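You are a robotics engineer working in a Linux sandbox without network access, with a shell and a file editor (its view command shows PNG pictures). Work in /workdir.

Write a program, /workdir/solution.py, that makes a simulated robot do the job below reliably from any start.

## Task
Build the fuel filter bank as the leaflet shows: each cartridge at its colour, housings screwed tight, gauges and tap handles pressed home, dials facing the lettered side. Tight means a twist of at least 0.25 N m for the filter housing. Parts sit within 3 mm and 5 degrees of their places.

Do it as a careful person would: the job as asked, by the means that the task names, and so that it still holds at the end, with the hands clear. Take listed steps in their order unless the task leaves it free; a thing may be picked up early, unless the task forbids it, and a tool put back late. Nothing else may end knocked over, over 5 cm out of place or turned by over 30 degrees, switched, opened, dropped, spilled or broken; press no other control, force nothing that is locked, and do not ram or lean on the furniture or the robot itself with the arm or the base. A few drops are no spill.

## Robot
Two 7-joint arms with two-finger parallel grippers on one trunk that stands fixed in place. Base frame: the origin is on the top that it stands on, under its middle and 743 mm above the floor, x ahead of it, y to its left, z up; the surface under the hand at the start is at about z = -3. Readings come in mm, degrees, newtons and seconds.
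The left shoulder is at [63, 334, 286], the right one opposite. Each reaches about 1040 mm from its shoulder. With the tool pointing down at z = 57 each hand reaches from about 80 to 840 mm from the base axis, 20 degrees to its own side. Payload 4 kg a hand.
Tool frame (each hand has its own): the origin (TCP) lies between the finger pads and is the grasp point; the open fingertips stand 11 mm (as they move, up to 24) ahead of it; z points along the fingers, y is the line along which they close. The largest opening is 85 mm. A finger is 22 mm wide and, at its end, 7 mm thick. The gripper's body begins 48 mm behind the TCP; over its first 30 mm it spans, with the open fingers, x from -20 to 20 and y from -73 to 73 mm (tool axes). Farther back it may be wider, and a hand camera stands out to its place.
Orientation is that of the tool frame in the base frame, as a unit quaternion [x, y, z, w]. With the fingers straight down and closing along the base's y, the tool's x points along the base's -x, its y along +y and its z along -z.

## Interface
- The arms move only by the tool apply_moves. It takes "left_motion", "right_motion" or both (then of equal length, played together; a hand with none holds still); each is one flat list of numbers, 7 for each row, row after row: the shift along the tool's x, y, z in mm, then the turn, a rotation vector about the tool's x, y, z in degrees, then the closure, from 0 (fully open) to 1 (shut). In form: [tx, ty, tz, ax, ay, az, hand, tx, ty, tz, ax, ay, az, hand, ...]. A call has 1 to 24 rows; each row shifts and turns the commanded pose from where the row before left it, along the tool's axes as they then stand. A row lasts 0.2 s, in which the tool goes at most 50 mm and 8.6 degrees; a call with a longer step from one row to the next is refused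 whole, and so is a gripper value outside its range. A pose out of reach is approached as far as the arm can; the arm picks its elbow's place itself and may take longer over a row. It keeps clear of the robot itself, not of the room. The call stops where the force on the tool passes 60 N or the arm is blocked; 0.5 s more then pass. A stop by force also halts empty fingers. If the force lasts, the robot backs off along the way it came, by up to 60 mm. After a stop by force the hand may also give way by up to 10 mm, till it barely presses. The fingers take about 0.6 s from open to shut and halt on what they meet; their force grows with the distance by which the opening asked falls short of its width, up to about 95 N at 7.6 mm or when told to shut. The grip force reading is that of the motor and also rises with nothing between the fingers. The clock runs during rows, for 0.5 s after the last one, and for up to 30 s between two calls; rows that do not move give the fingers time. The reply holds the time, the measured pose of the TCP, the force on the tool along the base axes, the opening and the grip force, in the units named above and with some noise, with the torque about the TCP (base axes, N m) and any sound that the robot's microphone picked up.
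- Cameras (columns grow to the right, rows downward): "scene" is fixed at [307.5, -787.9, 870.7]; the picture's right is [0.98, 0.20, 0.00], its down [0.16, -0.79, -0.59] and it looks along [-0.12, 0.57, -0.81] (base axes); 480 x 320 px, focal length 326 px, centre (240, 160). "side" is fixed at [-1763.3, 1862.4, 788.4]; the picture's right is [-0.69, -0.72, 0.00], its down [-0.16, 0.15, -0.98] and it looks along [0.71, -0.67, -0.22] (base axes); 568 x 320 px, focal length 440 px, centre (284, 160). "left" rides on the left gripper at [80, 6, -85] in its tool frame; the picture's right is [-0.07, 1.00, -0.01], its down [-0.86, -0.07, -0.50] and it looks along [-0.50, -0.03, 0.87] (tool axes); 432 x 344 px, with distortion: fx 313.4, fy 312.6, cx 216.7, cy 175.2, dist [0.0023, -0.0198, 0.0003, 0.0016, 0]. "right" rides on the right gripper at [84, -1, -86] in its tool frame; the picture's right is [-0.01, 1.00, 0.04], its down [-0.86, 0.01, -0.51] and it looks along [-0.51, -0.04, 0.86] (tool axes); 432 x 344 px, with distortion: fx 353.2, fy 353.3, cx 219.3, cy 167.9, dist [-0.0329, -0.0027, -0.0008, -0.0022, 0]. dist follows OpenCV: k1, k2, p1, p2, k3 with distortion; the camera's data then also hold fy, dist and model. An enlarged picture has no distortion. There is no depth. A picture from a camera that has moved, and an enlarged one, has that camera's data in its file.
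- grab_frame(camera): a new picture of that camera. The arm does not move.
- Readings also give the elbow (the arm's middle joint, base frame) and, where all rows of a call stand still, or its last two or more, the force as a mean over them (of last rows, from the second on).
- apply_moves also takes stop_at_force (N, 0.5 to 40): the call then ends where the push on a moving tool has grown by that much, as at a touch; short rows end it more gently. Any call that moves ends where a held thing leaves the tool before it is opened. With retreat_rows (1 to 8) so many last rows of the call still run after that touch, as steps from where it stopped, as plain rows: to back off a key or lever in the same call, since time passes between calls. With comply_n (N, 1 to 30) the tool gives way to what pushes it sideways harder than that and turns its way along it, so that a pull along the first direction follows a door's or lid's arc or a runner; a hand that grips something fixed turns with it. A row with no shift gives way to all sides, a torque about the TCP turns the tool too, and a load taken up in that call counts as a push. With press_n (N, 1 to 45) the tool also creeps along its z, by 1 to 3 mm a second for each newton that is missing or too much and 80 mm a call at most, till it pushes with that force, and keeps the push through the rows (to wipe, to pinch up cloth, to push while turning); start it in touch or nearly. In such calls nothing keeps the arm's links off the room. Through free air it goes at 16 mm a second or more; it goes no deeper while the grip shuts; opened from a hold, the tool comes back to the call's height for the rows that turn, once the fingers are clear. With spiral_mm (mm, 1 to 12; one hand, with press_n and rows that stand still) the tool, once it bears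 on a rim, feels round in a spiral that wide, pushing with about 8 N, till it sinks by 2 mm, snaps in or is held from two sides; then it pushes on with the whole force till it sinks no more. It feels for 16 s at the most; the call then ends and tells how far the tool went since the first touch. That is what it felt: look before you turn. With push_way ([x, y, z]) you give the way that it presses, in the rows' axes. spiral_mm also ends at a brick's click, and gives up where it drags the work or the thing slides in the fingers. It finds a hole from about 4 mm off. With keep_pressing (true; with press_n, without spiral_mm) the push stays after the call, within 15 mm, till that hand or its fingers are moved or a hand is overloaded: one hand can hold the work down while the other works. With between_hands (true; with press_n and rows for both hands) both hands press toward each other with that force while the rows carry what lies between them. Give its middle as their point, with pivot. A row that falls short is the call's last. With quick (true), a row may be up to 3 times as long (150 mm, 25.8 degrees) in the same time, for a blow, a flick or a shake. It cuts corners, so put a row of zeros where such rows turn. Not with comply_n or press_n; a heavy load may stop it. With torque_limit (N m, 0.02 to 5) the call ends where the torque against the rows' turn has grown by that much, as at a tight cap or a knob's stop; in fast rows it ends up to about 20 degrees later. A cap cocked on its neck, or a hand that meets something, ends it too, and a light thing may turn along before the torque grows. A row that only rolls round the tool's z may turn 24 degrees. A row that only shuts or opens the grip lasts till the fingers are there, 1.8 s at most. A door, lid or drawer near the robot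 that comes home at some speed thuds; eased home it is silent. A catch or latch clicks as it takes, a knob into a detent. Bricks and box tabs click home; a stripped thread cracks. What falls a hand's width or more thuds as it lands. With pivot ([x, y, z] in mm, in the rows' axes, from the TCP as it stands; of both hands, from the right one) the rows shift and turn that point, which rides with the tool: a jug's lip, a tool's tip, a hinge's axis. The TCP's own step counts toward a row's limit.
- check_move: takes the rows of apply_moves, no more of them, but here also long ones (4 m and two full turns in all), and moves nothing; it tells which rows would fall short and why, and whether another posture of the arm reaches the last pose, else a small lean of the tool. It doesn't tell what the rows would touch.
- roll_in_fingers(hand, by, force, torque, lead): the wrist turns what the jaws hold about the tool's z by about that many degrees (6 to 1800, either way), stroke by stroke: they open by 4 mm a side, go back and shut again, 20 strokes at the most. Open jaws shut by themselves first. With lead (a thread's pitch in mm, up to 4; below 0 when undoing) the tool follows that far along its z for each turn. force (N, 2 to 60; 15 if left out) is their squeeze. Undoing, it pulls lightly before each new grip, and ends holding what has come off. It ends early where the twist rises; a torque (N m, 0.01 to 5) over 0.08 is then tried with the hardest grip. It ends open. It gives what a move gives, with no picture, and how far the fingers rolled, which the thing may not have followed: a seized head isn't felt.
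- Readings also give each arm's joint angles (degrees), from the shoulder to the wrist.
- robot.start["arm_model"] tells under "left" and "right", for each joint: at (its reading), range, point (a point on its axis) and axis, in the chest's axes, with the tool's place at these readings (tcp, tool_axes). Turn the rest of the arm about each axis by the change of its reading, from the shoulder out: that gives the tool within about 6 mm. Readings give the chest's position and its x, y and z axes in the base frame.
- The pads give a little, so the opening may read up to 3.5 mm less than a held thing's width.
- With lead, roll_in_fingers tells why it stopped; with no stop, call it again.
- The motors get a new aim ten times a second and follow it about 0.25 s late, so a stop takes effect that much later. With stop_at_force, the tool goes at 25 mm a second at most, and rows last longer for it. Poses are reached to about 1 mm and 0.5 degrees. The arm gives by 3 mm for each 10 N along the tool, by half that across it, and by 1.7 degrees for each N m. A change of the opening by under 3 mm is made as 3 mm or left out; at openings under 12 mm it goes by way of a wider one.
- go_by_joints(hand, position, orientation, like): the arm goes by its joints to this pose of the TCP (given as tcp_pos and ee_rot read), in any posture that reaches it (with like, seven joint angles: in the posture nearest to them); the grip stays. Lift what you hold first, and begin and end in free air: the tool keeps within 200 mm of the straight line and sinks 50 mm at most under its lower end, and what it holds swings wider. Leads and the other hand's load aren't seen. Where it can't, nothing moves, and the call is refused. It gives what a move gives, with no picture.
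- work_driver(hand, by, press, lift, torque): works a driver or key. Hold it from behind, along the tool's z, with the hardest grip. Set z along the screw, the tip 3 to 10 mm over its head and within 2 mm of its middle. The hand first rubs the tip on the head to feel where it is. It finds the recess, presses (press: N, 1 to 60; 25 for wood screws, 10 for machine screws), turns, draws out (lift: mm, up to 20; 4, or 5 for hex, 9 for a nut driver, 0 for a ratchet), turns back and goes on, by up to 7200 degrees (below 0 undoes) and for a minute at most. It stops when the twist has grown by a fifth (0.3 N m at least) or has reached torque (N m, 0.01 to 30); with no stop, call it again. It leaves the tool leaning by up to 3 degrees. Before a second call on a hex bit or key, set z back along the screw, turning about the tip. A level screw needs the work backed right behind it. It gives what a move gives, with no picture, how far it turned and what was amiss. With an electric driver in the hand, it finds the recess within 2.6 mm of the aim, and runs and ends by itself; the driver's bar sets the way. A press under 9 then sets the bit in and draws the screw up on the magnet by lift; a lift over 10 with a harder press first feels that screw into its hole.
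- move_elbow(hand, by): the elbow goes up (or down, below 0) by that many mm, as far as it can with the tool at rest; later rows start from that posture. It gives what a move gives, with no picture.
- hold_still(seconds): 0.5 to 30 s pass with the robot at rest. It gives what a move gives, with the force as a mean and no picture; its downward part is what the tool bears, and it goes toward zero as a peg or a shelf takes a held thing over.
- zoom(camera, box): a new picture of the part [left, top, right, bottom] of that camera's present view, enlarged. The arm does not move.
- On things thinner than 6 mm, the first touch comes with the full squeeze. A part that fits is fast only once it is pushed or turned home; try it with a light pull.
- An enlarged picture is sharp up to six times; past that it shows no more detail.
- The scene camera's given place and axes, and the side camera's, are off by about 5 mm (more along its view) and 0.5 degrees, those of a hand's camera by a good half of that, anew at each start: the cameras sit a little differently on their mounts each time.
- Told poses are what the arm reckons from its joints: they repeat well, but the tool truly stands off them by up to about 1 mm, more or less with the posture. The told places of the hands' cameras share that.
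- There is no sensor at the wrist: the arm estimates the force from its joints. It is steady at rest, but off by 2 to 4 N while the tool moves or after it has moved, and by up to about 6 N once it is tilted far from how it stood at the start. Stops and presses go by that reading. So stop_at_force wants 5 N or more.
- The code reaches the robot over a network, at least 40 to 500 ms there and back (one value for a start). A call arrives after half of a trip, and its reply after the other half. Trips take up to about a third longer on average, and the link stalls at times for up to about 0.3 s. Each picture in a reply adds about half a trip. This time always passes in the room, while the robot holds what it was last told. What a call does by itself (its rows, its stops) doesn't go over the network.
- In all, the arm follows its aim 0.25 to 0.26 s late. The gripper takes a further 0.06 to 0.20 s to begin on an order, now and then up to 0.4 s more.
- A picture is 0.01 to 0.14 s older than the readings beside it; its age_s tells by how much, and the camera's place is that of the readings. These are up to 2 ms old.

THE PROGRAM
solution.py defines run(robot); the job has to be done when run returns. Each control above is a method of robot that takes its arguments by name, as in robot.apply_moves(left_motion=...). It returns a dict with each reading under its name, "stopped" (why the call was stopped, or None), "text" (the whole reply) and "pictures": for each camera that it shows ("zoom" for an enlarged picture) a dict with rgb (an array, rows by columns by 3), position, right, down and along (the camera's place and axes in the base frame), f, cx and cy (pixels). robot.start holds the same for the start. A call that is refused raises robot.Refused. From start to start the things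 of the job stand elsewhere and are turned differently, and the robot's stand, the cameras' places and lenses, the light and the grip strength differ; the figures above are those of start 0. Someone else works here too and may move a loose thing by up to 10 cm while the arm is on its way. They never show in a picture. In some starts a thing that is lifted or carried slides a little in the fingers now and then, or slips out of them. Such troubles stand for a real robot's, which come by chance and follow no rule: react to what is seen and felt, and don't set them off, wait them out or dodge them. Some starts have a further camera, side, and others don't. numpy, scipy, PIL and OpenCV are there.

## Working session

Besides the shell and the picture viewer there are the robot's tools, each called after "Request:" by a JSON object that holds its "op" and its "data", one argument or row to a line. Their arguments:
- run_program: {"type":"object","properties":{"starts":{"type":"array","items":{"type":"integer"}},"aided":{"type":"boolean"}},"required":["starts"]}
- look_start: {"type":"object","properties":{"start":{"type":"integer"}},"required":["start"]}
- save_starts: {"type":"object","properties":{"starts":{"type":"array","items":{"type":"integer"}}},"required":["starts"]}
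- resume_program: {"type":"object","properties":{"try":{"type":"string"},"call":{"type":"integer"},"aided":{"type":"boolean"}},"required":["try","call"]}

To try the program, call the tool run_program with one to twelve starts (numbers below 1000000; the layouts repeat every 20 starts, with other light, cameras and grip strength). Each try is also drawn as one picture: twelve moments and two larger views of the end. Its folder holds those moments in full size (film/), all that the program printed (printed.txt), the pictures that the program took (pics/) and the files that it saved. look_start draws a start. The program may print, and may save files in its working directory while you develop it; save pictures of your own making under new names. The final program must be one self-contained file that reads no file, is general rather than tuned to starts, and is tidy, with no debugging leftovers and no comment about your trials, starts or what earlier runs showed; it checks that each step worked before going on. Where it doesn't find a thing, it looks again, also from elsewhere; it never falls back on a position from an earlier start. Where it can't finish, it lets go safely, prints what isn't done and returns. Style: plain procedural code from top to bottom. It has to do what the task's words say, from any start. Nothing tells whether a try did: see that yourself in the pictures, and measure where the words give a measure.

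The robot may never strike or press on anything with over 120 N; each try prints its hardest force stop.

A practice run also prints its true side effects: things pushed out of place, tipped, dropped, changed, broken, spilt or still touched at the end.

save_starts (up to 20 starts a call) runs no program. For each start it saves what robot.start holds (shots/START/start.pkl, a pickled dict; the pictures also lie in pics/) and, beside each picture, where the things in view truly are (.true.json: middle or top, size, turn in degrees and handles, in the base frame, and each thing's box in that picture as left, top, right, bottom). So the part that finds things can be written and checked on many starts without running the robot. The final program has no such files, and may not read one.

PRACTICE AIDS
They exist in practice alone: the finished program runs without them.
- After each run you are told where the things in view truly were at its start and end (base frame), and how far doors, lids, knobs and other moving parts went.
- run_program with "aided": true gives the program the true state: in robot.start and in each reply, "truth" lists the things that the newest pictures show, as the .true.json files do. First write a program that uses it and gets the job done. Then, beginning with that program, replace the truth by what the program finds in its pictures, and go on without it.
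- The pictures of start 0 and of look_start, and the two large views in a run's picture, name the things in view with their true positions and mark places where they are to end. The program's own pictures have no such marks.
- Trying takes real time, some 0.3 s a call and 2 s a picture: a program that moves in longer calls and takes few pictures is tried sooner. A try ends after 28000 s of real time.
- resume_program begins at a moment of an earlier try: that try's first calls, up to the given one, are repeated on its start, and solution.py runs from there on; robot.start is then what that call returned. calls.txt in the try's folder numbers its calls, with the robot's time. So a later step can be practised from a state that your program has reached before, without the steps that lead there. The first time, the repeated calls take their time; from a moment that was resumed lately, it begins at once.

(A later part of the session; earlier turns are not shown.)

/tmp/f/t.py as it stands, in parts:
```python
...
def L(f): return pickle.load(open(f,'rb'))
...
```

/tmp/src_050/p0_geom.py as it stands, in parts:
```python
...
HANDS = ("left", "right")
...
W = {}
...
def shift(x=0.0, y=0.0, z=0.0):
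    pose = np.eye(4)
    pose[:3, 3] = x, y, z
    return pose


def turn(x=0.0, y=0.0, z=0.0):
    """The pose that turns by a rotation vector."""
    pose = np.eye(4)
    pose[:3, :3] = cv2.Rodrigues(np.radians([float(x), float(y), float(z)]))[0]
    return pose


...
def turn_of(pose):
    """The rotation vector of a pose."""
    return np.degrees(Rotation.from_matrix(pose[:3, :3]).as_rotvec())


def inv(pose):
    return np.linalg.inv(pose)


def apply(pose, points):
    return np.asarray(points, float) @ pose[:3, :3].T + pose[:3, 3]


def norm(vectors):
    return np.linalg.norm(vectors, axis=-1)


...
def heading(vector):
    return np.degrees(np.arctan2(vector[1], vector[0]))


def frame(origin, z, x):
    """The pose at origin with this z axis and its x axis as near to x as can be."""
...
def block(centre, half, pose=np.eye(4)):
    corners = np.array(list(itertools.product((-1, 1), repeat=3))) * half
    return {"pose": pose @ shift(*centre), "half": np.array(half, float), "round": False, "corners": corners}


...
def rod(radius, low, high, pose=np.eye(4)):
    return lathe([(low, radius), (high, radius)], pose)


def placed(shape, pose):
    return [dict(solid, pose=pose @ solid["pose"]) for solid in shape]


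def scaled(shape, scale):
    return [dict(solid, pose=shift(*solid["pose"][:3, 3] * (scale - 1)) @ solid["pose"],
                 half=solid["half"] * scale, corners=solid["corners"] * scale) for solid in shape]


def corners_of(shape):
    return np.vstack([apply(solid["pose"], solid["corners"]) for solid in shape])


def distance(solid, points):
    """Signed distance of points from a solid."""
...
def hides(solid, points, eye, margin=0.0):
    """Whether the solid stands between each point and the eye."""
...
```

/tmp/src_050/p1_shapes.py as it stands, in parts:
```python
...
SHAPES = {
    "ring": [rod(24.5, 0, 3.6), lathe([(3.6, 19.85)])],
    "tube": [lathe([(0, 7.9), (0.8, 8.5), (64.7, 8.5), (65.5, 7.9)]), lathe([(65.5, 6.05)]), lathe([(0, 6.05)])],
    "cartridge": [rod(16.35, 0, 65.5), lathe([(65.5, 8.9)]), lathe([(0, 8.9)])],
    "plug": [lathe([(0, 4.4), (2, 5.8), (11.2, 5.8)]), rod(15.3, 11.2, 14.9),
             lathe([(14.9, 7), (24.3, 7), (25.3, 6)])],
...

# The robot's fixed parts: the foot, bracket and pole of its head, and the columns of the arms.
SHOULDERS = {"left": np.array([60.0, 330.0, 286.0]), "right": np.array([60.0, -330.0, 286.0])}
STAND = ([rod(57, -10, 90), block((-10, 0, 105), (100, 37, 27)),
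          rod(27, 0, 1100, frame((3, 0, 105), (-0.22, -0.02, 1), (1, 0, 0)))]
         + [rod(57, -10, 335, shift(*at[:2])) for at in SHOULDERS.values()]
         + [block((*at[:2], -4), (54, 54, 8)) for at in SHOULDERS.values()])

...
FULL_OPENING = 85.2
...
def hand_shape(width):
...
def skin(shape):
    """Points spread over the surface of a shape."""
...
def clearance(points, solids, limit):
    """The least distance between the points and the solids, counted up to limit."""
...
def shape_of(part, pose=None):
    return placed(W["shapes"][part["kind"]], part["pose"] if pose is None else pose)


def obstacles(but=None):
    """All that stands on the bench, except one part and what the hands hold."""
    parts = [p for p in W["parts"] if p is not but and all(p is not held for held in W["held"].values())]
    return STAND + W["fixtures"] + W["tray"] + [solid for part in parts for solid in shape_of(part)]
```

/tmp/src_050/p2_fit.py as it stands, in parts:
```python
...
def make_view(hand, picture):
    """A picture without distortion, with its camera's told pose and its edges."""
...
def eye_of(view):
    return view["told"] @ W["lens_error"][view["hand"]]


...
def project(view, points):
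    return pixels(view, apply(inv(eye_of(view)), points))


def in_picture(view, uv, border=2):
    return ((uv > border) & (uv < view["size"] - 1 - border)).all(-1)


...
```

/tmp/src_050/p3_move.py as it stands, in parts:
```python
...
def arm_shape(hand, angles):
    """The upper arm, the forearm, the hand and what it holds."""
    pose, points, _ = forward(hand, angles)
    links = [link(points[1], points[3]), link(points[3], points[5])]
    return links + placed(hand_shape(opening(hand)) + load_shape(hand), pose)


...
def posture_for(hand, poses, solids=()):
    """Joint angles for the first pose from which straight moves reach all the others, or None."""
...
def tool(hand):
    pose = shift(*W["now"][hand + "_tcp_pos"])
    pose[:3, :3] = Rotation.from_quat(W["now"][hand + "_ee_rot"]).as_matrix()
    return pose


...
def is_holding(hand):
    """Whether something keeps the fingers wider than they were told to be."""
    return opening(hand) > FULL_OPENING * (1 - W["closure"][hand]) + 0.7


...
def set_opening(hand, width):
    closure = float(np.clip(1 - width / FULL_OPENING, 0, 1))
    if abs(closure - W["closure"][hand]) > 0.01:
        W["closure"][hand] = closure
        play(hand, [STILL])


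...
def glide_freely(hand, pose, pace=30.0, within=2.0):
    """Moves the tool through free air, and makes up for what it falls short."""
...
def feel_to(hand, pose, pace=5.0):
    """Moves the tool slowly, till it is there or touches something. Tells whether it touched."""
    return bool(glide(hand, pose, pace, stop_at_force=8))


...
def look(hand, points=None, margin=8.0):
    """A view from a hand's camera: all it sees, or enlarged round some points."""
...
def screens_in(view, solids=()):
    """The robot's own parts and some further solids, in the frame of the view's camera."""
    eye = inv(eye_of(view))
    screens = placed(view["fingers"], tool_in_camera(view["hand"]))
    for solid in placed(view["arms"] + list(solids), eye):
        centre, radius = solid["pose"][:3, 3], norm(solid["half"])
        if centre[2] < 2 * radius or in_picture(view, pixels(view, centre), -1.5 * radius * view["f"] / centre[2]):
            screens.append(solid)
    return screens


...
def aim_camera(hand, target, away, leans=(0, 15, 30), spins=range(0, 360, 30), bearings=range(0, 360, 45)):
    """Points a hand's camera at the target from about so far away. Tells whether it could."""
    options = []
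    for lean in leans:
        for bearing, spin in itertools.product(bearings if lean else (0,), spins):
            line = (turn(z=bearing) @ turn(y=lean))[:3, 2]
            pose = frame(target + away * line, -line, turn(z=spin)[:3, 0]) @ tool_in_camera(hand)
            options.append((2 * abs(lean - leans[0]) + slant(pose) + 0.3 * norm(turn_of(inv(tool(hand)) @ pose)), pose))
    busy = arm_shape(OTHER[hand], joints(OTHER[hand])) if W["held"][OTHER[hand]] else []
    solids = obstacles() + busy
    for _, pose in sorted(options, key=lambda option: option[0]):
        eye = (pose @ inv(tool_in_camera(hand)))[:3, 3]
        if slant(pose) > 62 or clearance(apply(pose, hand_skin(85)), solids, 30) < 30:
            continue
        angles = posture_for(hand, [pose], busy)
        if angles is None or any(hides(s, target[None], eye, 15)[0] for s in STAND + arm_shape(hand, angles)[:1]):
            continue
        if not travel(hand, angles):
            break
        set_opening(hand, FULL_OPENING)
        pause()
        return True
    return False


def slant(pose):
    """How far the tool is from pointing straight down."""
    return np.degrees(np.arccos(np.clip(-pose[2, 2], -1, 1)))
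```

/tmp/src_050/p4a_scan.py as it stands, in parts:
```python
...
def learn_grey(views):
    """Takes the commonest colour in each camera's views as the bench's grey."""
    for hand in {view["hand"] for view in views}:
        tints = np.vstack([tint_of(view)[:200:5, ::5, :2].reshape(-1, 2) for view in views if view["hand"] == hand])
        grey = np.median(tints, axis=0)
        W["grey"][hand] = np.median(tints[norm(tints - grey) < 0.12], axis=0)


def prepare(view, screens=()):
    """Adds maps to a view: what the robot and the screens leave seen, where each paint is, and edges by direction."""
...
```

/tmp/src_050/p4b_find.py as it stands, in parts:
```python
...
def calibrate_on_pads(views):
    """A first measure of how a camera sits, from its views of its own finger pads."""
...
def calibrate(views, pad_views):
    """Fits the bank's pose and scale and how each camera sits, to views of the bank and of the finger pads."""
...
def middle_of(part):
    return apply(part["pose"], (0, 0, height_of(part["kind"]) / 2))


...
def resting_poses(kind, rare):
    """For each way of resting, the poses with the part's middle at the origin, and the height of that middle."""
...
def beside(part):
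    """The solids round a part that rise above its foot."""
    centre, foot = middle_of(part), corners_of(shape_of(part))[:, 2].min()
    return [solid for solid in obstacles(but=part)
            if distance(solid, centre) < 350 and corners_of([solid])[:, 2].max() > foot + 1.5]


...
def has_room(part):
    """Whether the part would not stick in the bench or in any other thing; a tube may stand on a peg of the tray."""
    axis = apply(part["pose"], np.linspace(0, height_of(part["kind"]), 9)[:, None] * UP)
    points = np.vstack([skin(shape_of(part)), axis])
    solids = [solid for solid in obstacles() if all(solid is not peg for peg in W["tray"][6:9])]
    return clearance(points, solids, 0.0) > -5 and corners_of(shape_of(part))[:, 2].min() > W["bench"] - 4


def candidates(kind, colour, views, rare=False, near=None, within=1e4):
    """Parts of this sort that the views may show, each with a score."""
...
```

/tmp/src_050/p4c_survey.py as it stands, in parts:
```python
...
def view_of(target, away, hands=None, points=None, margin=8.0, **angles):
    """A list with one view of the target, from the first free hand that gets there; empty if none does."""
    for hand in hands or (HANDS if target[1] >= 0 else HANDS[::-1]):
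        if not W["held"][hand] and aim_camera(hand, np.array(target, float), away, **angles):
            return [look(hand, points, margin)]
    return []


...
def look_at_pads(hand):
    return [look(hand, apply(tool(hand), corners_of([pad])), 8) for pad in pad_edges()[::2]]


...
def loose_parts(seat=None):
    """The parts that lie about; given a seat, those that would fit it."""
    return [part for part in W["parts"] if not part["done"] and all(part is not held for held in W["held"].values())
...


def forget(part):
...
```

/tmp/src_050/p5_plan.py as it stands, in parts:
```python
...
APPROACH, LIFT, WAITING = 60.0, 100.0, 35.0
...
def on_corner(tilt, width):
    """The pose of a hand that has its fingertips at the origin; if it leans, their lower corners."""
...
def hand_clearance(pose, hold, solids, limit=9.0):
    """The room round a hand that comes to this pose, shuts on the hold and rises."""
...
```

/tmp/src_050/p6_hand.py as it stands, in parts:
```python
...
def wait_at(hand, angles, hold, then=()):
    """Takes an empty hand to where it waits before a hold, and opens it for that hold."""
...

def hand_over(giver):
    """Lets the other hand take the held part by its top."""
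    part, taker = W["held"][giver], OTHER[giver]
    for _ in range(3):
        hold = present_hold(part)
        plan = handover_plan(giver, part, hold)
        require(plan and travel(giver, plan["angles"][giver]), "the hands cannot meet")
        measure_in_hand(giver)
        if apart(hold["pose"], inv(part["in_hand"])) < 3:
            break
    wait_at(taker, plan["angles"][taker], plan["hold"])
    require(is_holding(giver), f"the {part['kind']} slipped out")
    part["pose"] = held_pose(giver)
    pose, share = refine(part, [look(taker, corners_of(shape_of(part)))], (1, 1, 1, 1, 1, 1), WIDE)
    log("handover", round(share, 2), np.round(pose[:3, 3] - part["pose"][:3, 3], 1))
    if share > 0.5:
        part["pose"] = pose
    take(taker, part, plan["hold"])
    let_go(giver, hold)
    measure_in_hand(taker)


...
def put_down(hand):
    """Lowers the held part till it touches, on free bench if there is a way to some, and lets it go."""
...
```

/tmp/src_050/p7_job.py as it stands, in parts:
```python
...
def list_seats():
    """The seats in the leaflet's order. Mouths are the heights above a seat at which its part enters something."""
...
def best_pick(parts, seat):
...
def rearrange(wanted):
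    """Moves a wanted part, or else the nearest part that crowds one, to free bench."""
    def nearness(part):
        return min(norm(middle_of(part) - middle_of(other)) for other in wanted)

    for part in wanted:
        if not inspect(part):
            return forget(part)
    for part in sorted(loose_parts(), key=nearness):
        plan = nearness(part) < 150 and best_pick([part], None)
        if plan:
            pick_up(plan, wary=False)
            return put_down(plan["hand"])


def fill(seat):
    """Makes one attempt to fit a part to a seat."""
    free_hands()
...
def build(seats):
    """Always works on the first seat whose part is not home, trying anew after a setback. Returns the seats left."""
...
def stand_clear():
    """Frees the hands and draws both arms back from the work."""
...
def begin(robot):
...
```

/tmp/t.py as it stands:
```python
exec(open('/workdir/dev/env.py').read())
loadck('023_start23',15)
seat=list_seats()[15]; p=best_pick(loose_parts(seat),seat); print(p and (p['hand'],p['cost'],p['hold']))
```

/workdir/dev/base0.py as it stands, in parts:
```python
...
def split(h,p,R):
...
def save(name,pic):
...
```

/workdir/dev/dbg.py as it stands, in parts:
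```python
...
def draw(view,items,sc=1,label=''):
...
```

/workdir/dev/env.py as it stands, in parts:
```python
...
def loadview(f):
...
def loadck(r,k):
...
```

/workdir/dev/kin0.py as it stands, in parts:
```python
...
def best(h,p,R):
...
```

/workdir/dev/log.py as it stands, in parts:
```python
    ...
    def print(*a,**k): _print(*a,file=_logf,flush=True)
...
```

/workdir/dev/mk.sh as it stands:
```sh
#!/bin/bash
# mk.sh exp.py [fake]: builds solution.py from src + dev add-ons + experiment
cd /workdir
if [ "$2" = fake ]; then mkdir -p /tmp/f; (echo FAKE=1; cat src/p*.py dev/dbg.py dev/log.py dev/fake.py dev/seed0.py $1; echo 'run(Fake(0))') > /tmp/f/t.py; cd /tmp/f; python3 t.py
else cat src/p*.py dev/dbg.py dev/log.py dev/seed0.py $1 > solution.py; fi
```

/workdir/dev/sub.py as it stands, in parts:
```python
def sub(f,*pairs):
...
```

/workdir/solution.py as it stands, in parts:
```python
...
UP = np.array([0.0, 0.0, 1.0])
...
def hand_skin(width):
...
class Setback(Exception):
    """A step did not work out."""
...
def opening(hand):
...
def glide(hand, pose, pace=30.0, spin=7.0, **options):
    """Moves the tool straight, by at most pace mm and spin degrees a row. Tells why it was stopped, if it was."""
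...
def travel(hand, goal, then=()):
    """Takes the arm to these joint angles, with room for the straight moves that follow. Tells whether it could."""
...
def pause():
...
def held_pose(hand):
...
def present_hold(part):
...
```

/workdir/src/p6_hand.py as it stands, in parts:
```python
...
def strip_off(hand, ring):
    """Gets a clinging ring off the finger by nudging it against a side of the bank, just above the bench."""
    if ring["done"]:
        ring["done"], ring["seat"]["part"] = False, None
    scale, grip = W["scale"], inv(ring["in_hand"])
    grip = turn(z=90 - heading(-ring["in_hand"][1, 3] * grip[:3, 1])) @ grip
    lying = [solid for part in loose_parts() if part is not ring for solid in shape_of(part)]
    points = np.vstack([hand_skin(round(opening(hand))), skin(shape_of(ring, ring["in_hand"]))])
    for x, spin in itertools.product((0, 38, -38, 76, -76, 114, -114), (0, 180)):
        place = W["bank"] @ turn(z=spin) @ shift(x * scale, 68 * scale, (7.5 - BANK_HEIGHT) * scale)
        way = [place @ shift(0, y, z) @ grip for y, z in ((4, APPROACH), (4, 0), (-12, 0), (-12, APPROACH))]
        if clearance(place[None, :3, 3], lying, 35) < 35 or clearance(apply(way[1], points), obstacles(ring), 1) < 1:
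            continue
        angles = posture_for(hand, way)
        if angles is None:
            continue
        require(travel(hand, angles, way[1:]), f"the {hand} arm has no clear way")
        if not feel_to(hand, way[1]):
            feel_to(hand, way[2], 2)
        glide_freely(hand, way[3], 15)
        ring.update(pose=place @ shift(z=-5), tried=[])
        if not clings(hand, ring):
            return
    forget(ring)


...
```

```bash
cd /workdir && sed -n 1,25p dev/dbg.py && cat > /tmp/t1.py <<'EOF'
exec(open('/workdir/dev/env.py').read())
loadck('040_start117',0)
V=[loadview(f) for f in sorted(glob.glob('runs/040_start117/views/*.pkl'))[:70]]
V=[v for v in V if v['f']<400]
S=[rod(47,0,335,shift(*at[:2])) for at in SHOULDERS.values()]+[block((*at[:2],-4),(54,54,8)) for at in SHOULDERS.values()]+STAND[:3]
ims=[]
for v in V:
    if any(in_picture(v,project(v,np.array(p,float)),25) for p in ((60,330,0),(60,-330,0),(0,0,0))):
        ims.append(draw(v,[(S,inv(eye_of(v)),[])],1,str(v['n'])))
print(len(ims),W['bench'])
ims=ims[:8]+[ims[0]*0]*max(0,8-len(ims))
Image.fromarray(np.vstack([np.hstack(ims[:4]),np.hstack(ims[4:])])).save('/tmp/m.png')
EOF
python3 /tmp/t1.py
```

```text
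import pickle, json, sys, os, time
from PIL import Image
np.set_printoptions(precision=2,suppress=True,linewidth=200)
def L(f): return pickle.load(open(f,'rb'))
def draw(view,items,sc=1,label=''):
    im=cv2.resize(view['rgb'],None,fx=sc,fy=sc,interpolation=cv2.INTER_CUBIC)
    for k,(shape,pose,screens) in enumerate(items):
        p,n=outline(shape,pose,view,screens)
        for u in pixels(view,apply(pose,p)):
            x,y=np.round((u+.5)*sc-.5).astype(int); im[y,x]=[(0,255,0),(255,0,255),(0,255,255)][k%3]
    if label: cv2.putText(im,label,(2,12),0,.42,(255,255,0))
    return im
def sheet(ims,cols,name):
    h=max(i.shape[0] for i in ims); w=max(i.shape[1] for i in ims)
    A=np.zeros((h*((len(ims)+cols-1)//cols),w*cols,3),np.uint8)
    for k,i in enumerate(ims): A[k//cols*h:k//cols*h+i.shape[0],k%cols*w:k%cols*w+i.shape[1]]=i
    Image.fromarray(A).save(name)
def shapefit(terms,spread,reaches,guess=None):
    """terms: (shape_fn(values), view, where(values), screens); shape may vary with the values"""
    from scipy.spatial import cKDTree
    spread=np.asarray(spread,float); values=np.zeros(len(spread)) if guess is None else np.array(guess,float)
    for reach in reaches:
        SL,M,Wt,sh=[],[],[],[]; cache={}
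        for fn,view,where,screens in terms:
            if fn not in cache: cache[fn]=[corners_of(fn(values+st)) for st in np.vstack([0*spread,np.diag(spread)*1e-3])]
6 -7.958357147857157
```

View /tmp/m.png

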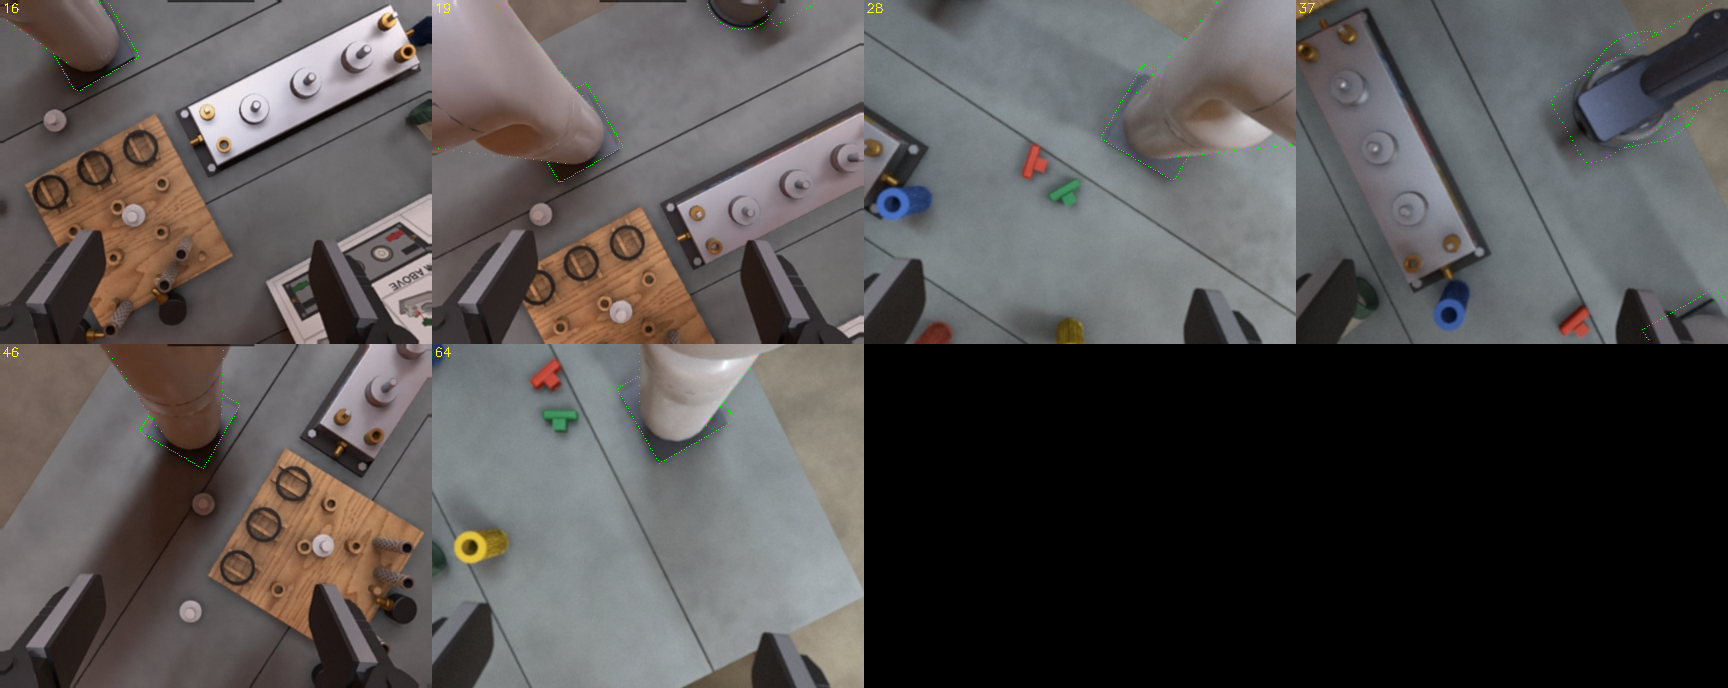

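```bash
cd /workdir && cat dev/sub.py && cat > /tmp/ed.py <<'EOF'
exec(open('/workdir/dev/sub.py').read())
sub('src/p1_shapes.py','''# The robot's fixed parts: the foot, bracket and pole of its head, and the columns of the arms.
STAND = ([rod(57, -10, 90), block((-10, 0, 105), (100, 37, 27)),
          rod(27, 0, 1100, frame((3, 0, 105), (-0.22, -0.02, 1), (1, 0, 0)))]
         + [rod(57, -10, 335, shift(*at[:2])) for at in SHOULDERS.values()]
         + [block((*at[:2], -4), (54, 54, 8)) for at in SHOULDERS.values()])
''','''# The robot's fixed parts: the foot, bracket and pole of its head, and the columns of the arms. Some of these
# solids include padding, which the hands stay out of, but in which a part may lie and be seen.
STAND = ([rod(57, -10, 90), dict(block((-10, 0, 105), (100, 37, 27)), padding=8),
          rod(27, 0, 1100, frame((3, 0, 105), (-0.22, -0.02, 1), (1, 0, 0)))]
         + [dict(rod(57, -20, 335, shift(*at[:2])), padding=11) for at in SHOULDERS.values()])


def bare(solids):
    """The solids without their padding."""
    return [dict(solid, half=solid["half"] - solid.get("padding", 0), padding=0) for solid in solids]
''') if 0 else None
EOF
sed -n 52,64p src/p1_shapes.py
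```

```text
def sub(f,*pairs):
    s=open(f).read()
    for a,b in zip(pairs[::2],pairs[1::2]):
        assert s.count(a)==1,(s.count(a),a)
        s=s.replace(a,b)
    open(f,'w').write(s)
LEAFLET_WIDTH = 390.0
LEAFLET = [block((0, 141, -10), (199, 141, 10), turn(x=60)), block((0, 110, 50), (199, 50, 50))]

# The robot's fixed parts: the foot, bracket and pole of its head, and the columns of the arms.
SHOULDERS = {"left": np.array([60.0, 330.0, 286.0]), "right": np.array([60.0, -330.0, 286.0])}
STAND = ([rod(57, -10, 90), block((-10, 0, 105), (100, 37, 27)),
          rod(27, 0, 1100, frame((3, 0, 105), (-0.22, -0.02, 1), (1, 0, 0)))]
         + [rod(57, -10, 335, shift(*at[:2])) for at in SHOULDERS.values()]
         + [block((*at[:2], -4), (54, 54, 8)) for at in SHOULDERS.values()])


# ---------------------------------------------------------------- the hand, in the tool's frame
```

```bash
cd /workdir && cat > /tmp/ed.py <<'EOF'
exec(open('/workdir/dev/sub.py').read())
sub('src/p1_shapes.py','''and the columns of the arms.
''','''and the columns of the arms. Some of these
# solids include padding, which the hands stay out of, but in which a part may lie and be seen.
''','''block((-10, 0, 105), (100, 37, 27)),''','''dict(block((-10, 0, 105), (100, 37, 27)), padding=8),''',
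'''         + [rod(57, -10, 335, shift(*at[:2])) for at in SHOULDERS.values()]
         + [block((*at[:2], -4), (54, 54, 8)) for at in SHOULDERS.values()])
''','''         + [dict(rod(57, -10, 335, shift(*at[:2])), padding=11) for at in SHOULDERS.values()])


def unpadded(solids):
    return [dict(solid, half=solid["half"] - solid.get("padding", 0), padding=0) for solid in solids]
''')
sub('src/p3_move.py','''placed(view["arms"] + list(solids), eye)''','''placed(view["arms"] + unpadded(solids), eye)''',
'''        if angles is None or any(hides(s, target[None], eye, 15)[0] for s in STAND + arm_shape(hand, angles)[:1]):
            continue
''','''        if angles is None:
            continue
        if any(hides(solid, target[None], eye, min(15, distance(solid, target) - 1))[0]
               for solid in unpadded(STAND) + arm_shape(hand, angles)[:1]):
            continue
''')
sub('src/p4b_find.py','''    solids = [solid for solid in obstacles() if all(solid is not peg for peg in W["tray"][6:9])]''','''    solids = unpadded(solid for solid in obstacles() if all(solid is not peg for peg in W["tray"][6:9]))''')
EOF
python3 /tmp/ed.py && cat > dev/t_column.py <<'EOF'
exec(open('/workdir/dev/env.py').read())
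loadck('040_start117',11)
W['lens_error']={h:np.eye(4) for h in HANDS}
def pic(n,h='right'):
    j=json.load(open(f'runs/052_start31337/pics/{n}_{h}.json')); j['rgb']=np.array(Image.open(f'runs/052_start31337/pics/{n}_{h}.png').convert('RGB'))
    v=make_view(h,j); v['fingers']=hand_shape(85)[6:]; v['arms']=[]; return v
for p in loose_parts():
    if p['kind']=='plug': forget(p)
for ns in ((655,658),(729,733,743,746),(818,831,835),(946,949,955,958)):
    V=[pic(n) for n in ns]; learn_grey([pic(n) for n in (710,713,717,720,723,726)])
    V=[prepare(v,W['leaflet']) for v in V]
    C=sorted(candidates('plug',None,V,True),key=lambda p:-p['score'])
    print(ns,[(np.round(middle_of(p)).tolist(),round(p['score'],2),round(np.degrees(np.arccos(p['pose'][2,2])))) for p in C[:4]])
EOF
python3 dev/t_column.py
```

```text
Traceback (most recent call last):
  File "/workdir/dev/t_column.py", line 2, in <module>
    loadck('040_start117',11)
    ~~~~~~^^^^^^^^^^^^^^^^^^^
  File "<string>", line 17, in loadck
  File "/workdir/dev/dbg.py", line 4, in L
    def L(f): return pickle.load(open(f,'rb'))
                                 ~~~~^^^^^^^^
FileNotFoundError: [Errno 2] No such file or directory: '/workdir/runs/040_start117/ck_11.pkl'
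```

```bash
cd /workdir && sed -i "s/040_start117',11/033_start57',11/" dev/t_column.py && python3 dev/t_column.py
```

```text
(655, 658) [([112.0, -290.0, 6.0], 0.56, 45), ([111.0, -289.0, 6.0], 0.52, 45), ([112.0, -289.0, 7.0], 0.48, 132), ([117.0, -290.0, 7.0], 0.44, 131)]
(729, 733, 743, 746) [([111.0, -289.0, 6.0], 0.82, 45), ([111.0, -289.0, 4.0], 0.75, 45), ([111.0, -288.0, 6.0], 0.71, 131), ([111.0, -288.0, 4.0], 0.68, 131)]
(818, 831, 835) [([111.0, -288.0, 6.0], 0.77, 45), ([110.0, -289.0, 6.0], 0.77, 45), ([111.0, -288.0, 7.0], 0.73, 131), ([113.0, -287.0, 3.0], 0.57, 44)]
(946, 949, 955, 958) [([111.0, -289.0, 6.0], 0.68, 132), ([111.0, -289.0, 6.0], 0.68, 45), ([112.0, -289.0, 6.0], 0.65, 45), ([276.0, 26.0, 42.0], 0.58, 132)]
```

```bash
cd /workdir; cat > dev/t_colplan.py <<'EOF'
# t_colplan.py run seats n : parts lying against a column
exec(open('/workdir/dev/env.py').read())
rng=np.random.default_rng(int(os.environ.get('S',0)))
r=sys.argv[1]
for k in map(int,sys.argv[2].split(',')):
    loadck(r,k); seat=list_seats()[k]; part=loose_parts(seat)[0]; kind=part['kind']; res=[]; t=time.time()
    rests=list(resting_poses(kind,True))
    while len(res)<int(sys.argv[3]):
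        j=rng.integers(len(rests)); poses,h=rests[j]
        if kind in('tube','cartridge') and j==0: continue
        c=SHOULDERS[HANDS[rng.integers(2)]]; b=rng.uniform(-100,100); spin=rng.uniform(0,360); gap=rng.uniform(0,float(os.environ.get('GAP',6)))
        for d in range(50,130):
            xy=c+d*turn(z=b)[:3,0]
            part['pose']=shift(*xy[:2],W['bench']+h)@turn(z=spin)@poses[0]; part['tried']=[]
            if clearance(skin(shape_of(part)),unpadded(STAND),99)>gap: break
        p=best_pick([part],seat); q=p or best_pick([part],None); res.append((bool(p),bool(q)))
        if not q: print('  NONE',kind,j,'d',d,'bearing',round(b),'rel',round((heading(part['pose'][:3,2])-b+180)%360-180),flush=True)
    print(kind,np.mean(res,0),round(time.time()-t),flush=True)
EOF
(timeout 550 python3 dev/t_colplan.py 033_start57 11,2,5,8 12 > /tmp/a.txt 2>&1 &) ; timeout 550 python3 dev/t_colplan.py 033_start57 14,16,18 12 > /tmp/b.txt 2>&1; sleep 20; cat /tmp/a.txt /tmp/b.txt
```

```text
  NONE plug 3 d 60 bearing -46 rel -29
  NONE plug 0 d 67 bearing 83 rel -83
  NONE plug 2 d 62 bearing 87 rel 117
  NONE plug 1 d 63 bearing -93 rel -94
  NONE plug 0 d 65 bearing 8 rel -8
  NONE plug 1 d 66 bearing -75 rel -133
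  NONE plug 1 d 68 bearing -23 rel -68
  NONE plug 1 d 65 bearing 30 rel 128
  NONE plug 3 d 63 bearing 44 rel 55
  NONE plug 1 d 64 bearing 78 rel 168
  NONE plug 2 d 62 bearing -36 rel 160
  NONE plug 3 d 66 bearing 78 rel -86
plug [0. 0.] 8
  NONE ring 0 d 50 bearing 67 rel -67
  NONE ring 0 d 50 bearing 75 rel -75
  NONE ring 0 d 50 bearing -10 rel 10
  NONE ring 0 d 50 bearing -90 rel 90
  NONE ring 0 d 50 bearing 16 rel -16
  NONE ring 0 d 50 bearing -60 rel 60
  NONE ring 0 d 50 bearing 26 rel -26
  NONE ring 0 d 50 bearing 91 rel -91
  NONE ring 0 d 50 bearing 99 rel -99
  NONE ring 0 d 50 bearing 52 rel -52
ring [0.17 0.17] 3
  NONE tube 1 d 59 bearing -92 rel -95
  NONE tube 1 d 64 bearing -87 rel -60
  NONE tube 1 d 59 bearing -14 rel -88
  NONE tube 1 d 58 bearing -52 rel -79
  NONE tube 1 d 60 bearing 17 rel 92
tube [0.58 0.58] 4
  NONE cartridge 1 d 66 bearing -19 rel -104
  NONE cartridge 1 d 72 bearing -63 rel -70
  NONE cartridge 1 d 68 bearing -21 rel -101
  NONE cartridge 1 d 70 bearing 14 rel -102
cartridge [0.67 0.67] 10
  NONE housing 1 d 70 bearing -93 rel -94
  NONE housing 2 d 75 bearing 78 rel -86
housing [0.83 0.83] 8
  NONE handle 0 d 70 bearing 67 rel -67
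  NONE handle 3 d 72 bearing -88 rel -151
  NONE handle 3 d 64 bearing 59 rel 24
  NONE handle 3 d 69 bearing 34 rel 37
  NONE handle 0 d 69 bearing -79 rel 79
  NONE handle 1 d 57 bearing 91 rel -1
  NONE handle 3 d 64 bearing 99 rel -117
  NONE handle 3 d 77 bearing -1 rel -169
  NONE handle 0 d 63 bearing 46 rel -46
  NONE handle 3 d 61 bearing 73 rel -79
handle [0.   0.17] 1
  NONE gauge 1 d 74 bearing 95 rel -44
  NONE gauge 3 d 74 bearing 8 rel -8
  NONE gauge 2 d 78 bearing 46 rel 175
  NONE gauge 3 d 69 bearing -87 rel 87
  NONE gauge 3 d 69 bearing -52 rel 52
  NONE gauge 3 d 58 bearing 12 rel -12
  NONE gauge 1 d 68 bearing 25 rel 50
gauge [0.25 0.42] 8
```

```bash
cd /workdir && cat > /tmp/ed.py <<'EOF'
exec(open('/workdir/dev/sub.py').read())
sub('src/p1_shapes.py','rod(57, -10, 335, shift(*at[:2]))','rod(57, -40, 335, shift(*at[:2]))')
s=open('src/p5_plan.py').read().rstrip('\n')+'''


def drag_plan(part):
    """How leaning fingertips can pinch a part just as it lies and draw it out to more room, or None."""
    corners, points, solids, options = corners_of(shape_of(part)), skin(shape_of(part)), beside(part), []
    foot, room = shift(*middle_of(part)[:2], corners[:, 2].min() + 1), clearance(points, solids, 40)
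    for spin, length in itertools.product(range(0, 360, 10), (30, 50, 70)):
        track = foot @ turn(z=spin)
        across = apply(inv(track), corners)[:, 1]
        hold = {"width": 0.7 * np.ptp(across), "open": np.ptp(across) + 8}
        rooms = [clearance(points + step * track[:3, 0], solids, 40) for step in range(10, length + 1, 10)]
        if hold["open"] > FULL_OPENING or min(rooms) < min(room, 2) or rooms[-1] < room + 10:
            continue
        for overlap, tilt in itertools.product((14, 10, 7, 4, 2), (-12, -26, -33, 47, 55)):
            grip = (shift(21.8 * np.cos(np.radians(tilt)) - overlap, (across.min() + across.max()) / 2)
                    @ turn(z=180 * (tilt < 0)) @ on_corner(tilt, hold["width"]))
            poses = [track @ shift(step) @ grip for step in (0, length / 2, length)]
            repeats = sum(norm(turn_of(inv(poses[0]) @ tried)) < 20 for tried in part["tried"])
            options.append((hold["open"] + 30 * repeats - 5 * overlap - rooms[-1], hold, poses))
    for _, hold, poses in sorted(options, key=lambda option: option[0]):
        if all(hand_clearance(pose, hold, solids) > 0.5 for pose in poses):
            for hand in HANDS:
                angles = posture_for(hand, [poses[0] @ shift(z=-APPROACH), *poses, poses[-1] @ shift(z=-APPROACH)])
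                if angles is not None:
                    return {"part": part, "hand": hand, "hold": hold, "poses": poses, "angles": angles}
    return None

'''
open('src/p5_plan.py','w').write(s)
sub('src/p6_hand.py','''def hand_over(giver):''','''def drag_out(plan):
    """Draws a part along the bench. It may turn in the pinch, so it has to be looked for afterwards."""
    part, hand, hold, poses = plan["part"], plan["hand"], plan["hold"], plan["poses"]
    part["tried"].append(poses[0])
    wait_at(hand, plan["angles"], hold, poses)
    feel_to(hand, poses[0])
    for width in np.arange(hold["open"] - 8, 6, -3.5):
        if not is_holding(hand):
            set_opening(hand, width)
    if not feel_to(hand, shift(z=2) @ W["aim"][hand]):
        feel_to(hand, shift(z=2) @ poses[-1])
    part["pose"] = tool(hand) @ inv(poses[0]) @ part["pose"]
    forget(part)
    set_opening(hand, hold["open"])
    glide_freely(hand, tool(hand) @ shift(z=-APPROACH), 15)


def hand_over(giver):''')
sub('src/p7_job.py','''            return put_down(plan["hand"])
''','''            return put_down(plan["hand"])
        plan = nearness(part) == 0 and drag_plan(part)
        if plan:
            return drag_out(plan)
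''')
sub('dev/t_colplan.py',"res.append((bool(p),bool(q)))","q0=q; q=q or drag_plan(part); res.append((bool(p),bool(q0),bool(q)))")
EOF
python3 /tmp/ed.py; (timeout 550 python3 dev/t_colplan.py 033_start57 11,2,5,8 16 > /tmp/a.txt 2>&1 &) ; timeout 550 python3 dev/t_colplan.py 033_start57 14,16,18 16 > /tmp/b.txt 2>&1; sleep 40; cat /tmp/a.txt /tmp/b.txt
```

```text
plug [0.06 0.06 1.  ] 18
ring [1. 1. 1.] 5
  NONE tube 1 d 85 bearing -61 rel 161
tube [0.44 0.44 0.94] 12
cartridge [0.62 0.62 1.  ] 11
  NONE housing 1 d 70 bearing -93 rel -94
housing [0.88 0.88 0.94] 12
  NONE handle 1 d 57 bearing 91 rel -1
  NONE handle 3 d 61 bearing 73 rel -79
handle [0.   0.25 0.88] 7
gauge [0.12 0.44 1.  ] 18
```

Request:
{"op": "save_starts", "data": {
  "starts": [31337]
}}

```text
shots/31337: start.pkl, pics/000_scene.true.json, pics/000_right.true.json, pics/000_left.true.json, pics/000_side.true.json
```

```bash
cd /workdir; sed -n 596,610p runs/052_start31337/calls.txt | cut -c1-150; cat > dev/e14.py <<'EOF'
def run(robot):
    st=L('/workdir/shots/31337/start.pkl'); now={**st,**robot.start}; robot.start=st
    pickle.dump(st,open('start.pkl','wb'))
    begin(robot); W['now']=now; W['aim']={h:tool(h) for h in HANDS}
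    old=L('/workdir/runs/033_start57/ck_11.pkl')
    W.update({k:old[k] for k in ('bank','scale','bench','parts','fixtures','tray','bank_tops','leaflet','labels')})
    W['shapes']={k:scaled(s,W['scale']) for k,s in SHAPES.items()}
    for p in loose_parts():
        if p['kind']=='plug': forget(p)
    views=[]; pads=[]
    for hand in HANDS:
        set_opening(hand,FULL_OPENING); calibrate_on_pads([look(hand)]+look_at_pads(hand))
        for spin in (90,270):
            views+=view_of(W['bank'][:3,3],400,[hand],spins=(spin-30,spin,spin+30)); pads+=look_at_pads(hand)
        calibrate_on_pads([v for v in pads if v['hand']==hand])
    learn_grey(views)
    try: calibrate([prepare(v) for v in views],pads)
    except Setback as e: print('Look',e)
    left=build(list_seats()[11:12]); stand_clear(); print('LEFT',len(left))
    _print(''.join(l for l in open('log.txt') if l.startswith(('Setback','Not','The','No ','Look','LEFT'))))
_drag=drag_out
def drag_out(plan):
    print('Look: DRAG',plan['part']['kind'],plan['hand'],np.round(middle_of(plan['part'])),np.round(plan['poses'][-1][:3,3]-plan['poses'][0][:3,3]),round(slant(plan['poses'][0])),round(plan['hold']['open'])); _drag(plan)
EOF
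bash dev/mk.sh dev/e14.py; python3 -c "
import pickle; print(sorted(pickle.load(open('runs/033_start57/ck_11.pkl','rb'))))"
```

```text
596 1268.3 s hold_still
597 1270.0 s apply_moves
598 1272.9 s apply_moves
599 1274.4 s hold_still
600 1274.8 s zoom
601 1278.5 s go_by_joints
602 1279.9 s hold_still
603 1288.1 s go_by_joints
604 1289.8 s apply_moves
605 1291.3 s hold_still
606 1291.8 s grab_frame
607 1294.7 s go_by_joints
608 1296.2 s hold_still
609 1296.6 s grab_frame
610 1307.5 s go_by_joints
['aim', 'bank', 'bank_tops', 'bench', 'closure', 'fixtures', 'grey', 'held', 'k', 'labels', 'lasth', 'leaflet', 'lens_error', 'lost_at', 'mounts', 'n', 'nf', 'now0', 'parts', 'scale', 'shapes', 'snapped', 'tray']
```

Request:
{"op": "resume_program", "data": {
  "try": "052_start31337",
  "call": 605
}}

```text
start 31337: the program ran to its end; ended at 1582 s after 99 calls; force stops 0; side effects: none; picture: runs/055_start31337/film.png
truly, at the start (base frame, mm): seal ring middle [240.0, -340.0, 12.0], turned 79.0 degrees; core tube middle [395.0, -351.0, 36.0], turned -138.0 degrees; coarse cartridge middle [352.0, 367.0, 26.0], turned -146.0 degrees; end plug middle [205.0, -577.0, 6.0], turned 125.0 degrees; seal ring middle [233.0, -413.0, 12.0], turned -102.0 degrees; core tube middle [418.0, -389.0, 36.0], turned -70.0 degrees; medium cartridge middle [441.0, 222.0, 26.0], turned 124.0 degrees; end plug middle [321.0, -396.0, 16.0], turned 11.0 degrees; seal ring middle [232.0, -486.0, 12.0], turned 90.0 degrees; core tube middle [434.0, -476.0, 36.0], turned -173.0 degrees; fine cartridge middle [301.0, 111.0, 26.0], turned -135.0 degrees; end plug middle [142.0, -431.0, 6.0], turned 76.0 degrees; filter housing middle [469.0, 347.0, 17.0],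 turned 6.0 degrees; filter housing middle [573.0, 229.0, 17.0], turned -173.0 degrees; filter housing middle [443.0, 57.0, 17.0], turned 10.0 degrees; pressure gauge middle [457.0, -422.0, 8.0], turned 100.0 degrees
truly, at the end (base frame, mm): seal ring middle [286.0, -14.0, 29.0], turned 111.0 degrees; coarse cartridge middle [287.0, -15.0, 77.0], turned 94.0 degrees; end plug middle [283.0, -93.0, 112.0], turned -13.0 degrees; seal ring middle [282.0, -95.0, 29.0], turned -44.0 degrees; medium cartridge middle [282.0, -94.0, 77.0], turned 35.0 degrees; end plug middle [287.0, -14.0, 112.0], turned 153.0 degrees; seal ring middle [277.0, -173.0, 29.0], turned 180.0 degrees; core tube middle [278.0, -174.0, 77.0], turned -56.0 degrees; fine cartridge middle [278.0, -173.0, 77.0], turned -99.0 degrees; end plug middle [278.0, -173.0, 112.0], turned 43.0 degrees; filter housing middle [469.0, 347.0, 17.0], turned 6.0 degrees; filter housing middle [573.0, 229.0, 17.0], turned -173.0 degrees; filter housing middle [443.0, 57.0, 17.0], turned 10.0 degrees; pressure gauge middle [457.0, -422.0, 8.0], turned 100.0 degrees; red tap handle middle [184.0, 220.0, 0.0], turned 12.0 degrees; pressure gauge middle [437.0, -554.0, 2.0], turned -33.0 degrees
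LEFT 0
```

```bash
cd /workdir && grep -v "go_by\|hold_" runs/055_start31337/log.txt | cut -c1-190 | sed -n 5,50p; ls runs/055_start31337/fits
```

```text
  LOG pads [ 0.92  1.12 -1.84  0.03 -0.07 -0.12] [0.99 1.   0.99] 20
  LOG pads [ 1.08  1.32 -1.79  0.05 -0.08 -0.07] [1.   0.98 0.98 0.99] 20
  FIT calibrate [-0.75  0.38  0.15  0.    0.01  0.1   0.   -2.03 -5.51  3.24  0.03  0.2  -0.14  1.34  1.72 -1.98  0.26 -0.16  0.03] [0.69 0.64 0.71 0.67 0.99 0.98 0.99 0.99 1.   0.99 0.99 1.
  LOG candidate ('plug', None) [ 110. -289.    6.] 0.72
   #39 t1437.8 apply r  p[113.1, -465.5, 242.0] F[-2.5, -0.5, -1.5] M[0.43, -0.36, -0.17] w22.8 g0.1  
   #42 t1453.1 apply r  p[125.4, -228.7, 68.3] F[0.1, 0.3, -0.4] M[0.09, 0.09, 0.13] w30.8 g0.0  
  LOG confirm plug [ 110. -289.    6.] [0.89, 0.89, 0.43] [ 0.3 -0.6 -1.2] [ 0. -0.  8.]
   #46 t1458.7 apply r {'stop_at_force': 8} p[115.1, -248.9, 45.3] F[-1.0, -0.4, 0.7] M[0.55, -0.07, -0.02] w30.8 g0.1  
   #47 t1461.2 apply r {'stop_at_force': 8} p[112.6, -269.8, 24.9] F[-0.8, 1.1, 2.0] M[0.3, 0.05, 0.2] w30.8 g0.1  
   #48 t1462.3 apply r  p[112.6, -269.8, 24.9] F[-1.1, 0.2, 2.3] M[0.29, 0.06, 0.2] w30.8 g0.1  
   #50 t1465.1 apply r  p[112.9, -269.6, 24.4] F[-0.6, -0.7, 1.2] M[0.48, -0.04, 0.1] w14.4 g22.1  
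   #51 t1467.4 apply r  p[113.0, -268.4, 123.8] F[2.2, 1.9, -1.2] M[0.37, 0.1, -0.11] w14.1 g26.9  
  FIT in hand [-0.7  -0.16  0.24  0.17  1.63  0.01  0.    0.    0.  ] [0.77]
  FIT in hand [-0.26  0.06  0.32 -0.07  1.3   0.01  0.    0.    0.  ] [0.84]
  FIT seat [ 0.46  0.36 -0.02] [0.67]
  FIT seat [ 0.08  0.06 -0.01] [0.77]
   #57 t1477.4 apply r {'stop_at_force': 8} p[280.9, -172.6, 156.8] F[-2.0, 0.4, -1.1] M[0.1, -0.15, -0.02] w14.1 g27.6  
   #58 t1478.6 apply r  p[280.9, -172.6, 156.8] F[-2.0, 0.4, -1.1] M[0.09, -0.14, -0.02] w14.1 g27.4  
   #60 t1482.7 apply r {'stop_at_force': 8} p[281.0, -172.3, 152.0] F[-1.2, 0.3, -0.5] M[0.08, -0.06, 0.11] w14.1 g27.4 STOP stopped in row 8 (right hand): the force on the tool changed by a
  LOG lowered plug [ 0.2  0.  10.4]
   #62 t1501.7 apply r {'press_n': 12, 'push_way': [0.04986037613897752, -0.005448882458820716, 0.9987413341657738], 'spiral_mm': 3} p[282.0, -168.9, 151.8] F[-2.5, -2.9, 10.8] M[0.29, -0.36
   #63 t1503.8 apply r {'press_n': 25, 'push_way': [0.04987619950479802, -0.0038480153920615683, 0.99874799499198]} p[283.3, -168.9, 151.7] F[-3.0, -3.8, 26.4] M[0.27, -0.23, 0.17] w14.1 g27
   #64 t1506.0 apply r {'press_n': 45, 'push_way': [0.0500354708923556, 0.0005983524295810226, 0.9987472621373987]} p[283.5, -169.6, 151.4] F[-4.4, -8.3, 44.5] M[0.13, -0.05, 0.12] w14.1 g27
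  LOG pushed plug [2.7 2.7 9.8]
   #65 t1507.7 apply r  p[280.9, -169.5, 188.8] F[-0.2, 0.8, -1.4] M[0.16, 0.07, -0.03] w14.1 g27.5  
   #66 t1508.9 apply r  p[281.0, -172.2, 188.2] F[0.1, 0.6, -1.6] M[0.22, 0.12, 0.04] w14.1 g27.8  
  FIT in hand [ 0.08 -0.02 -0.42  0.1   1.94 -0.02  0.    0.    0.  ] [0.86]
  FIT in hand [ 0.21 -0.1  -0.91 -0.16  7.27  0.02  0.33 -0.4   0.13] [0.85 0.9 ]
  FIT in hand [ 0.25  0.02 -0.44  0.07 -1.39 -0.02  0.    0.    0.  ] [0.87]
  FIT seat [0.65 0.27 0.07] [0.71]
  FIT seat [-0.09 -0.09  0.01] [0.65]
   #78 t1540.0 apply r {'stop_at_force': 8} p[281.5, -172.4, 154.9] F[-1.7, 0.0, -0.1] M[0.12, -0.14, 0.05] w14.1 g27.6  
   #79 t1541.2 apply r  p[281.6, -172.4, 155.2] F[-1.7, 0.1, -0.3] M[0.11, -0.14, 0.05] w14.1 g27.4  
   #81 t1545.2 apply r {'stop_at_force': 8} p[282.3, -172.6, 146.6] F[-2.4, 0.0, 1.8] M[0.33, -0.31, 0.01] w14.1 g27.4  
   #82 t1546.8 apply r {'stop_at_force': 8} p[282.4, -172.2, 142.4] F[-2.4, -0.5, 9.2] M[0.22, -0.33, 0.03] w14.1 g27.2  
  LOG lowered plug [0.4 0.5 2.1]
   #84 t1550.3 apply r {'press_n': 25, 'push_way': [0.15747352067644524, -0.006264345782277447, 0.9875033408843156]} p[282.2, -172.5, 140.2] F[-5.2, -1.6, 24.7] M[-0.05, -0.12, 0.06] w14.1 g
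   #85 t1552.5 apply r {'press_n': 45, 'push_way': [0.159442163607721, -0.006317395055377293, 0.9871870577473163]} p[282.6, -172.5, 140.1] F[-8.5, -3.4, 44.0] M[-0.07, -0.06, 0.07] w14.1 g27
  LOG pushed plug [ 0.6  0.2 -0.2]
   #86 t1554.8 apply r  p[282.3, -172.7, 140.0] F[-1.4, 1.1, -0.1] M[-0.02, -0.09, -0.04] w27.2 g0.1  
   #87 t1556.9 apply r  p[292.0, -172.4, 201.1] F[-0.1, 0.7, -0.7] M[0.05, 0.03, -0.06] w27.2 g0.1  
  LOG on seat plug [ 0.  -0.3 -1.8] [-0.02 -0.  ] 0.8
   #90 t1560.8 apply r  p[292.0, -172.5, 201.4] F[0.0, 0.5, -0.2] M[0.08, 0.03, -0.08] w0.0 g57.0  
   #93 t1566.5 apply r {'stop_at_force': 8} p[277.9, -172.9, 160.5] F[-2.0, 1.0, 0.4] M[0.02, -0.39, 0.01] w0.0 g57.1  
   #94 t1569.3 apply r {'stop_at_force': 8} p[278.2, -172.5, 149.3] F[-2.6, -0.9, 0.8] M[0.31, -0.42, 0.04] w0.0 g57.0 STOP stopped in row 9 (right hand): the force on the tool changed by as
  LOG touched plug [ 0.2  0.2 -1.1]
0032_001_calibrate.png
0045_confirm.png
0053_002_inhand.png
0056_003_inhand.png
0056_004_seat.png
0056_005_seat.png
0068_006_inhand.png
0074_007_inhand.png
0077_008_inhand.png
0077_009_seat.png
0077_010_seat.png
0089_onseat.png
```

```bash
cd /workdir; cp dev/e7.py dev/e15.py && cat >> dev/e15.py <<'EOF'
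_pick_up=pick_up; _drag=drag_out
def drag_out(plan):
    print('Look: DRAG',plan['part']['kind'],plan['hand'],np.round(middle_of(plan['part'])),np.round(plan['poses'][-1][:3,3]-plan['poses'][0][:3,3]),round(slant(plan['poses'][0])),round(plan['hold']['open'])); _drag(plan)
def _stow(hand):
    p=W['held'][hand]; g=np.random.default_rng(W['n']); hold=present_hold(p); sol=obstacles(); best=None
    pts=skin(shape_of(p,p['in_hand'])); hs=hand_skin(round(min(85,opening(hand)+10)))
    for _ in range(1500):
        c=SHOULDERS[hand]; out=turn(z=g.uniform(-70,70))[:3,0]
        lean=turn(z=g.uniform(-50,50))[:3,:3]@out; t=np.radians(g.uniform(25,68))
        pose=frame((0,0,0),-lean*np.sin(t)-UP*np.cos(t),-lean)@turn(z=g.choice([0,0,180])+g.uniform(-25,25))
        q=apply(pose,pts); h=g.uniform(2,25); pose=shift(*(c+50*out-q.mean(0))[:2],W['bench']+h-q[:,2].min())@pose
        for _ in range(4): pose=shift(*out*max(2-clearance(apply(pose,pts),unpadded(STAND),99),1-clearance(apply(pose,hs),STAND,99)))@pose
        gap=clearance(apply(pose,pts),unpadded(STAND),99)
        if best and gap+0.2*h>best[0] or apply(pose,hs)[:,2].min()<W['bench']+3 or hand_clearance(pose,dict(hold,open=min(85,opening(hand)+10)),sol)<0.5 or clearance(apply(pose,pts),sol[5:],9)<8: continue
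        a=posture_for(hand,[pose@shift(z=-60),pose])
        if a is not None: best=(gap+0.2*h,pose,a)
    if not best or not travel(hand,best[2],[best[1]]): return
    feel_to(hand,best[1]); w=FULL_OPENING*(1-W['closure'][hand])
    print('Look: STOW',p['kind'],np.round(middle_of(dict(p,pose=held_pose(hand)))),'gap',round(clearance(apply(tool(hand),pts),unpadded(STAND),99)))
    set_opening(hand,min(85,opening(hand)+10)); pause(); glide(hand,W['aim'][hand]@shift(z=-70)); set_opening(hand,w); raise Setback('stowed')
def pick_up(plan,wary):
    _pick_up(plan,wary); todo=W.setdefault('stow',{5,8,10,11,14,15,16,17,18})
    if W['k'] in todo and plan['part']['seat']: todo.remove(W['k']); _stow(plan['hand'])
EOF
sed -i "s/l.startswith(('Setback','Not','The','No ','Look','LEFT'))/l.startswith(('Setback','Not','The','No ','Look','LEFT')) and 'stowed' not in l/" dev/e15.py; rm -f dev/resume.txt; bash dev/mk.sh dev/e15.py; python3 -m py_compile solution.py
```

```text
(no output)
```

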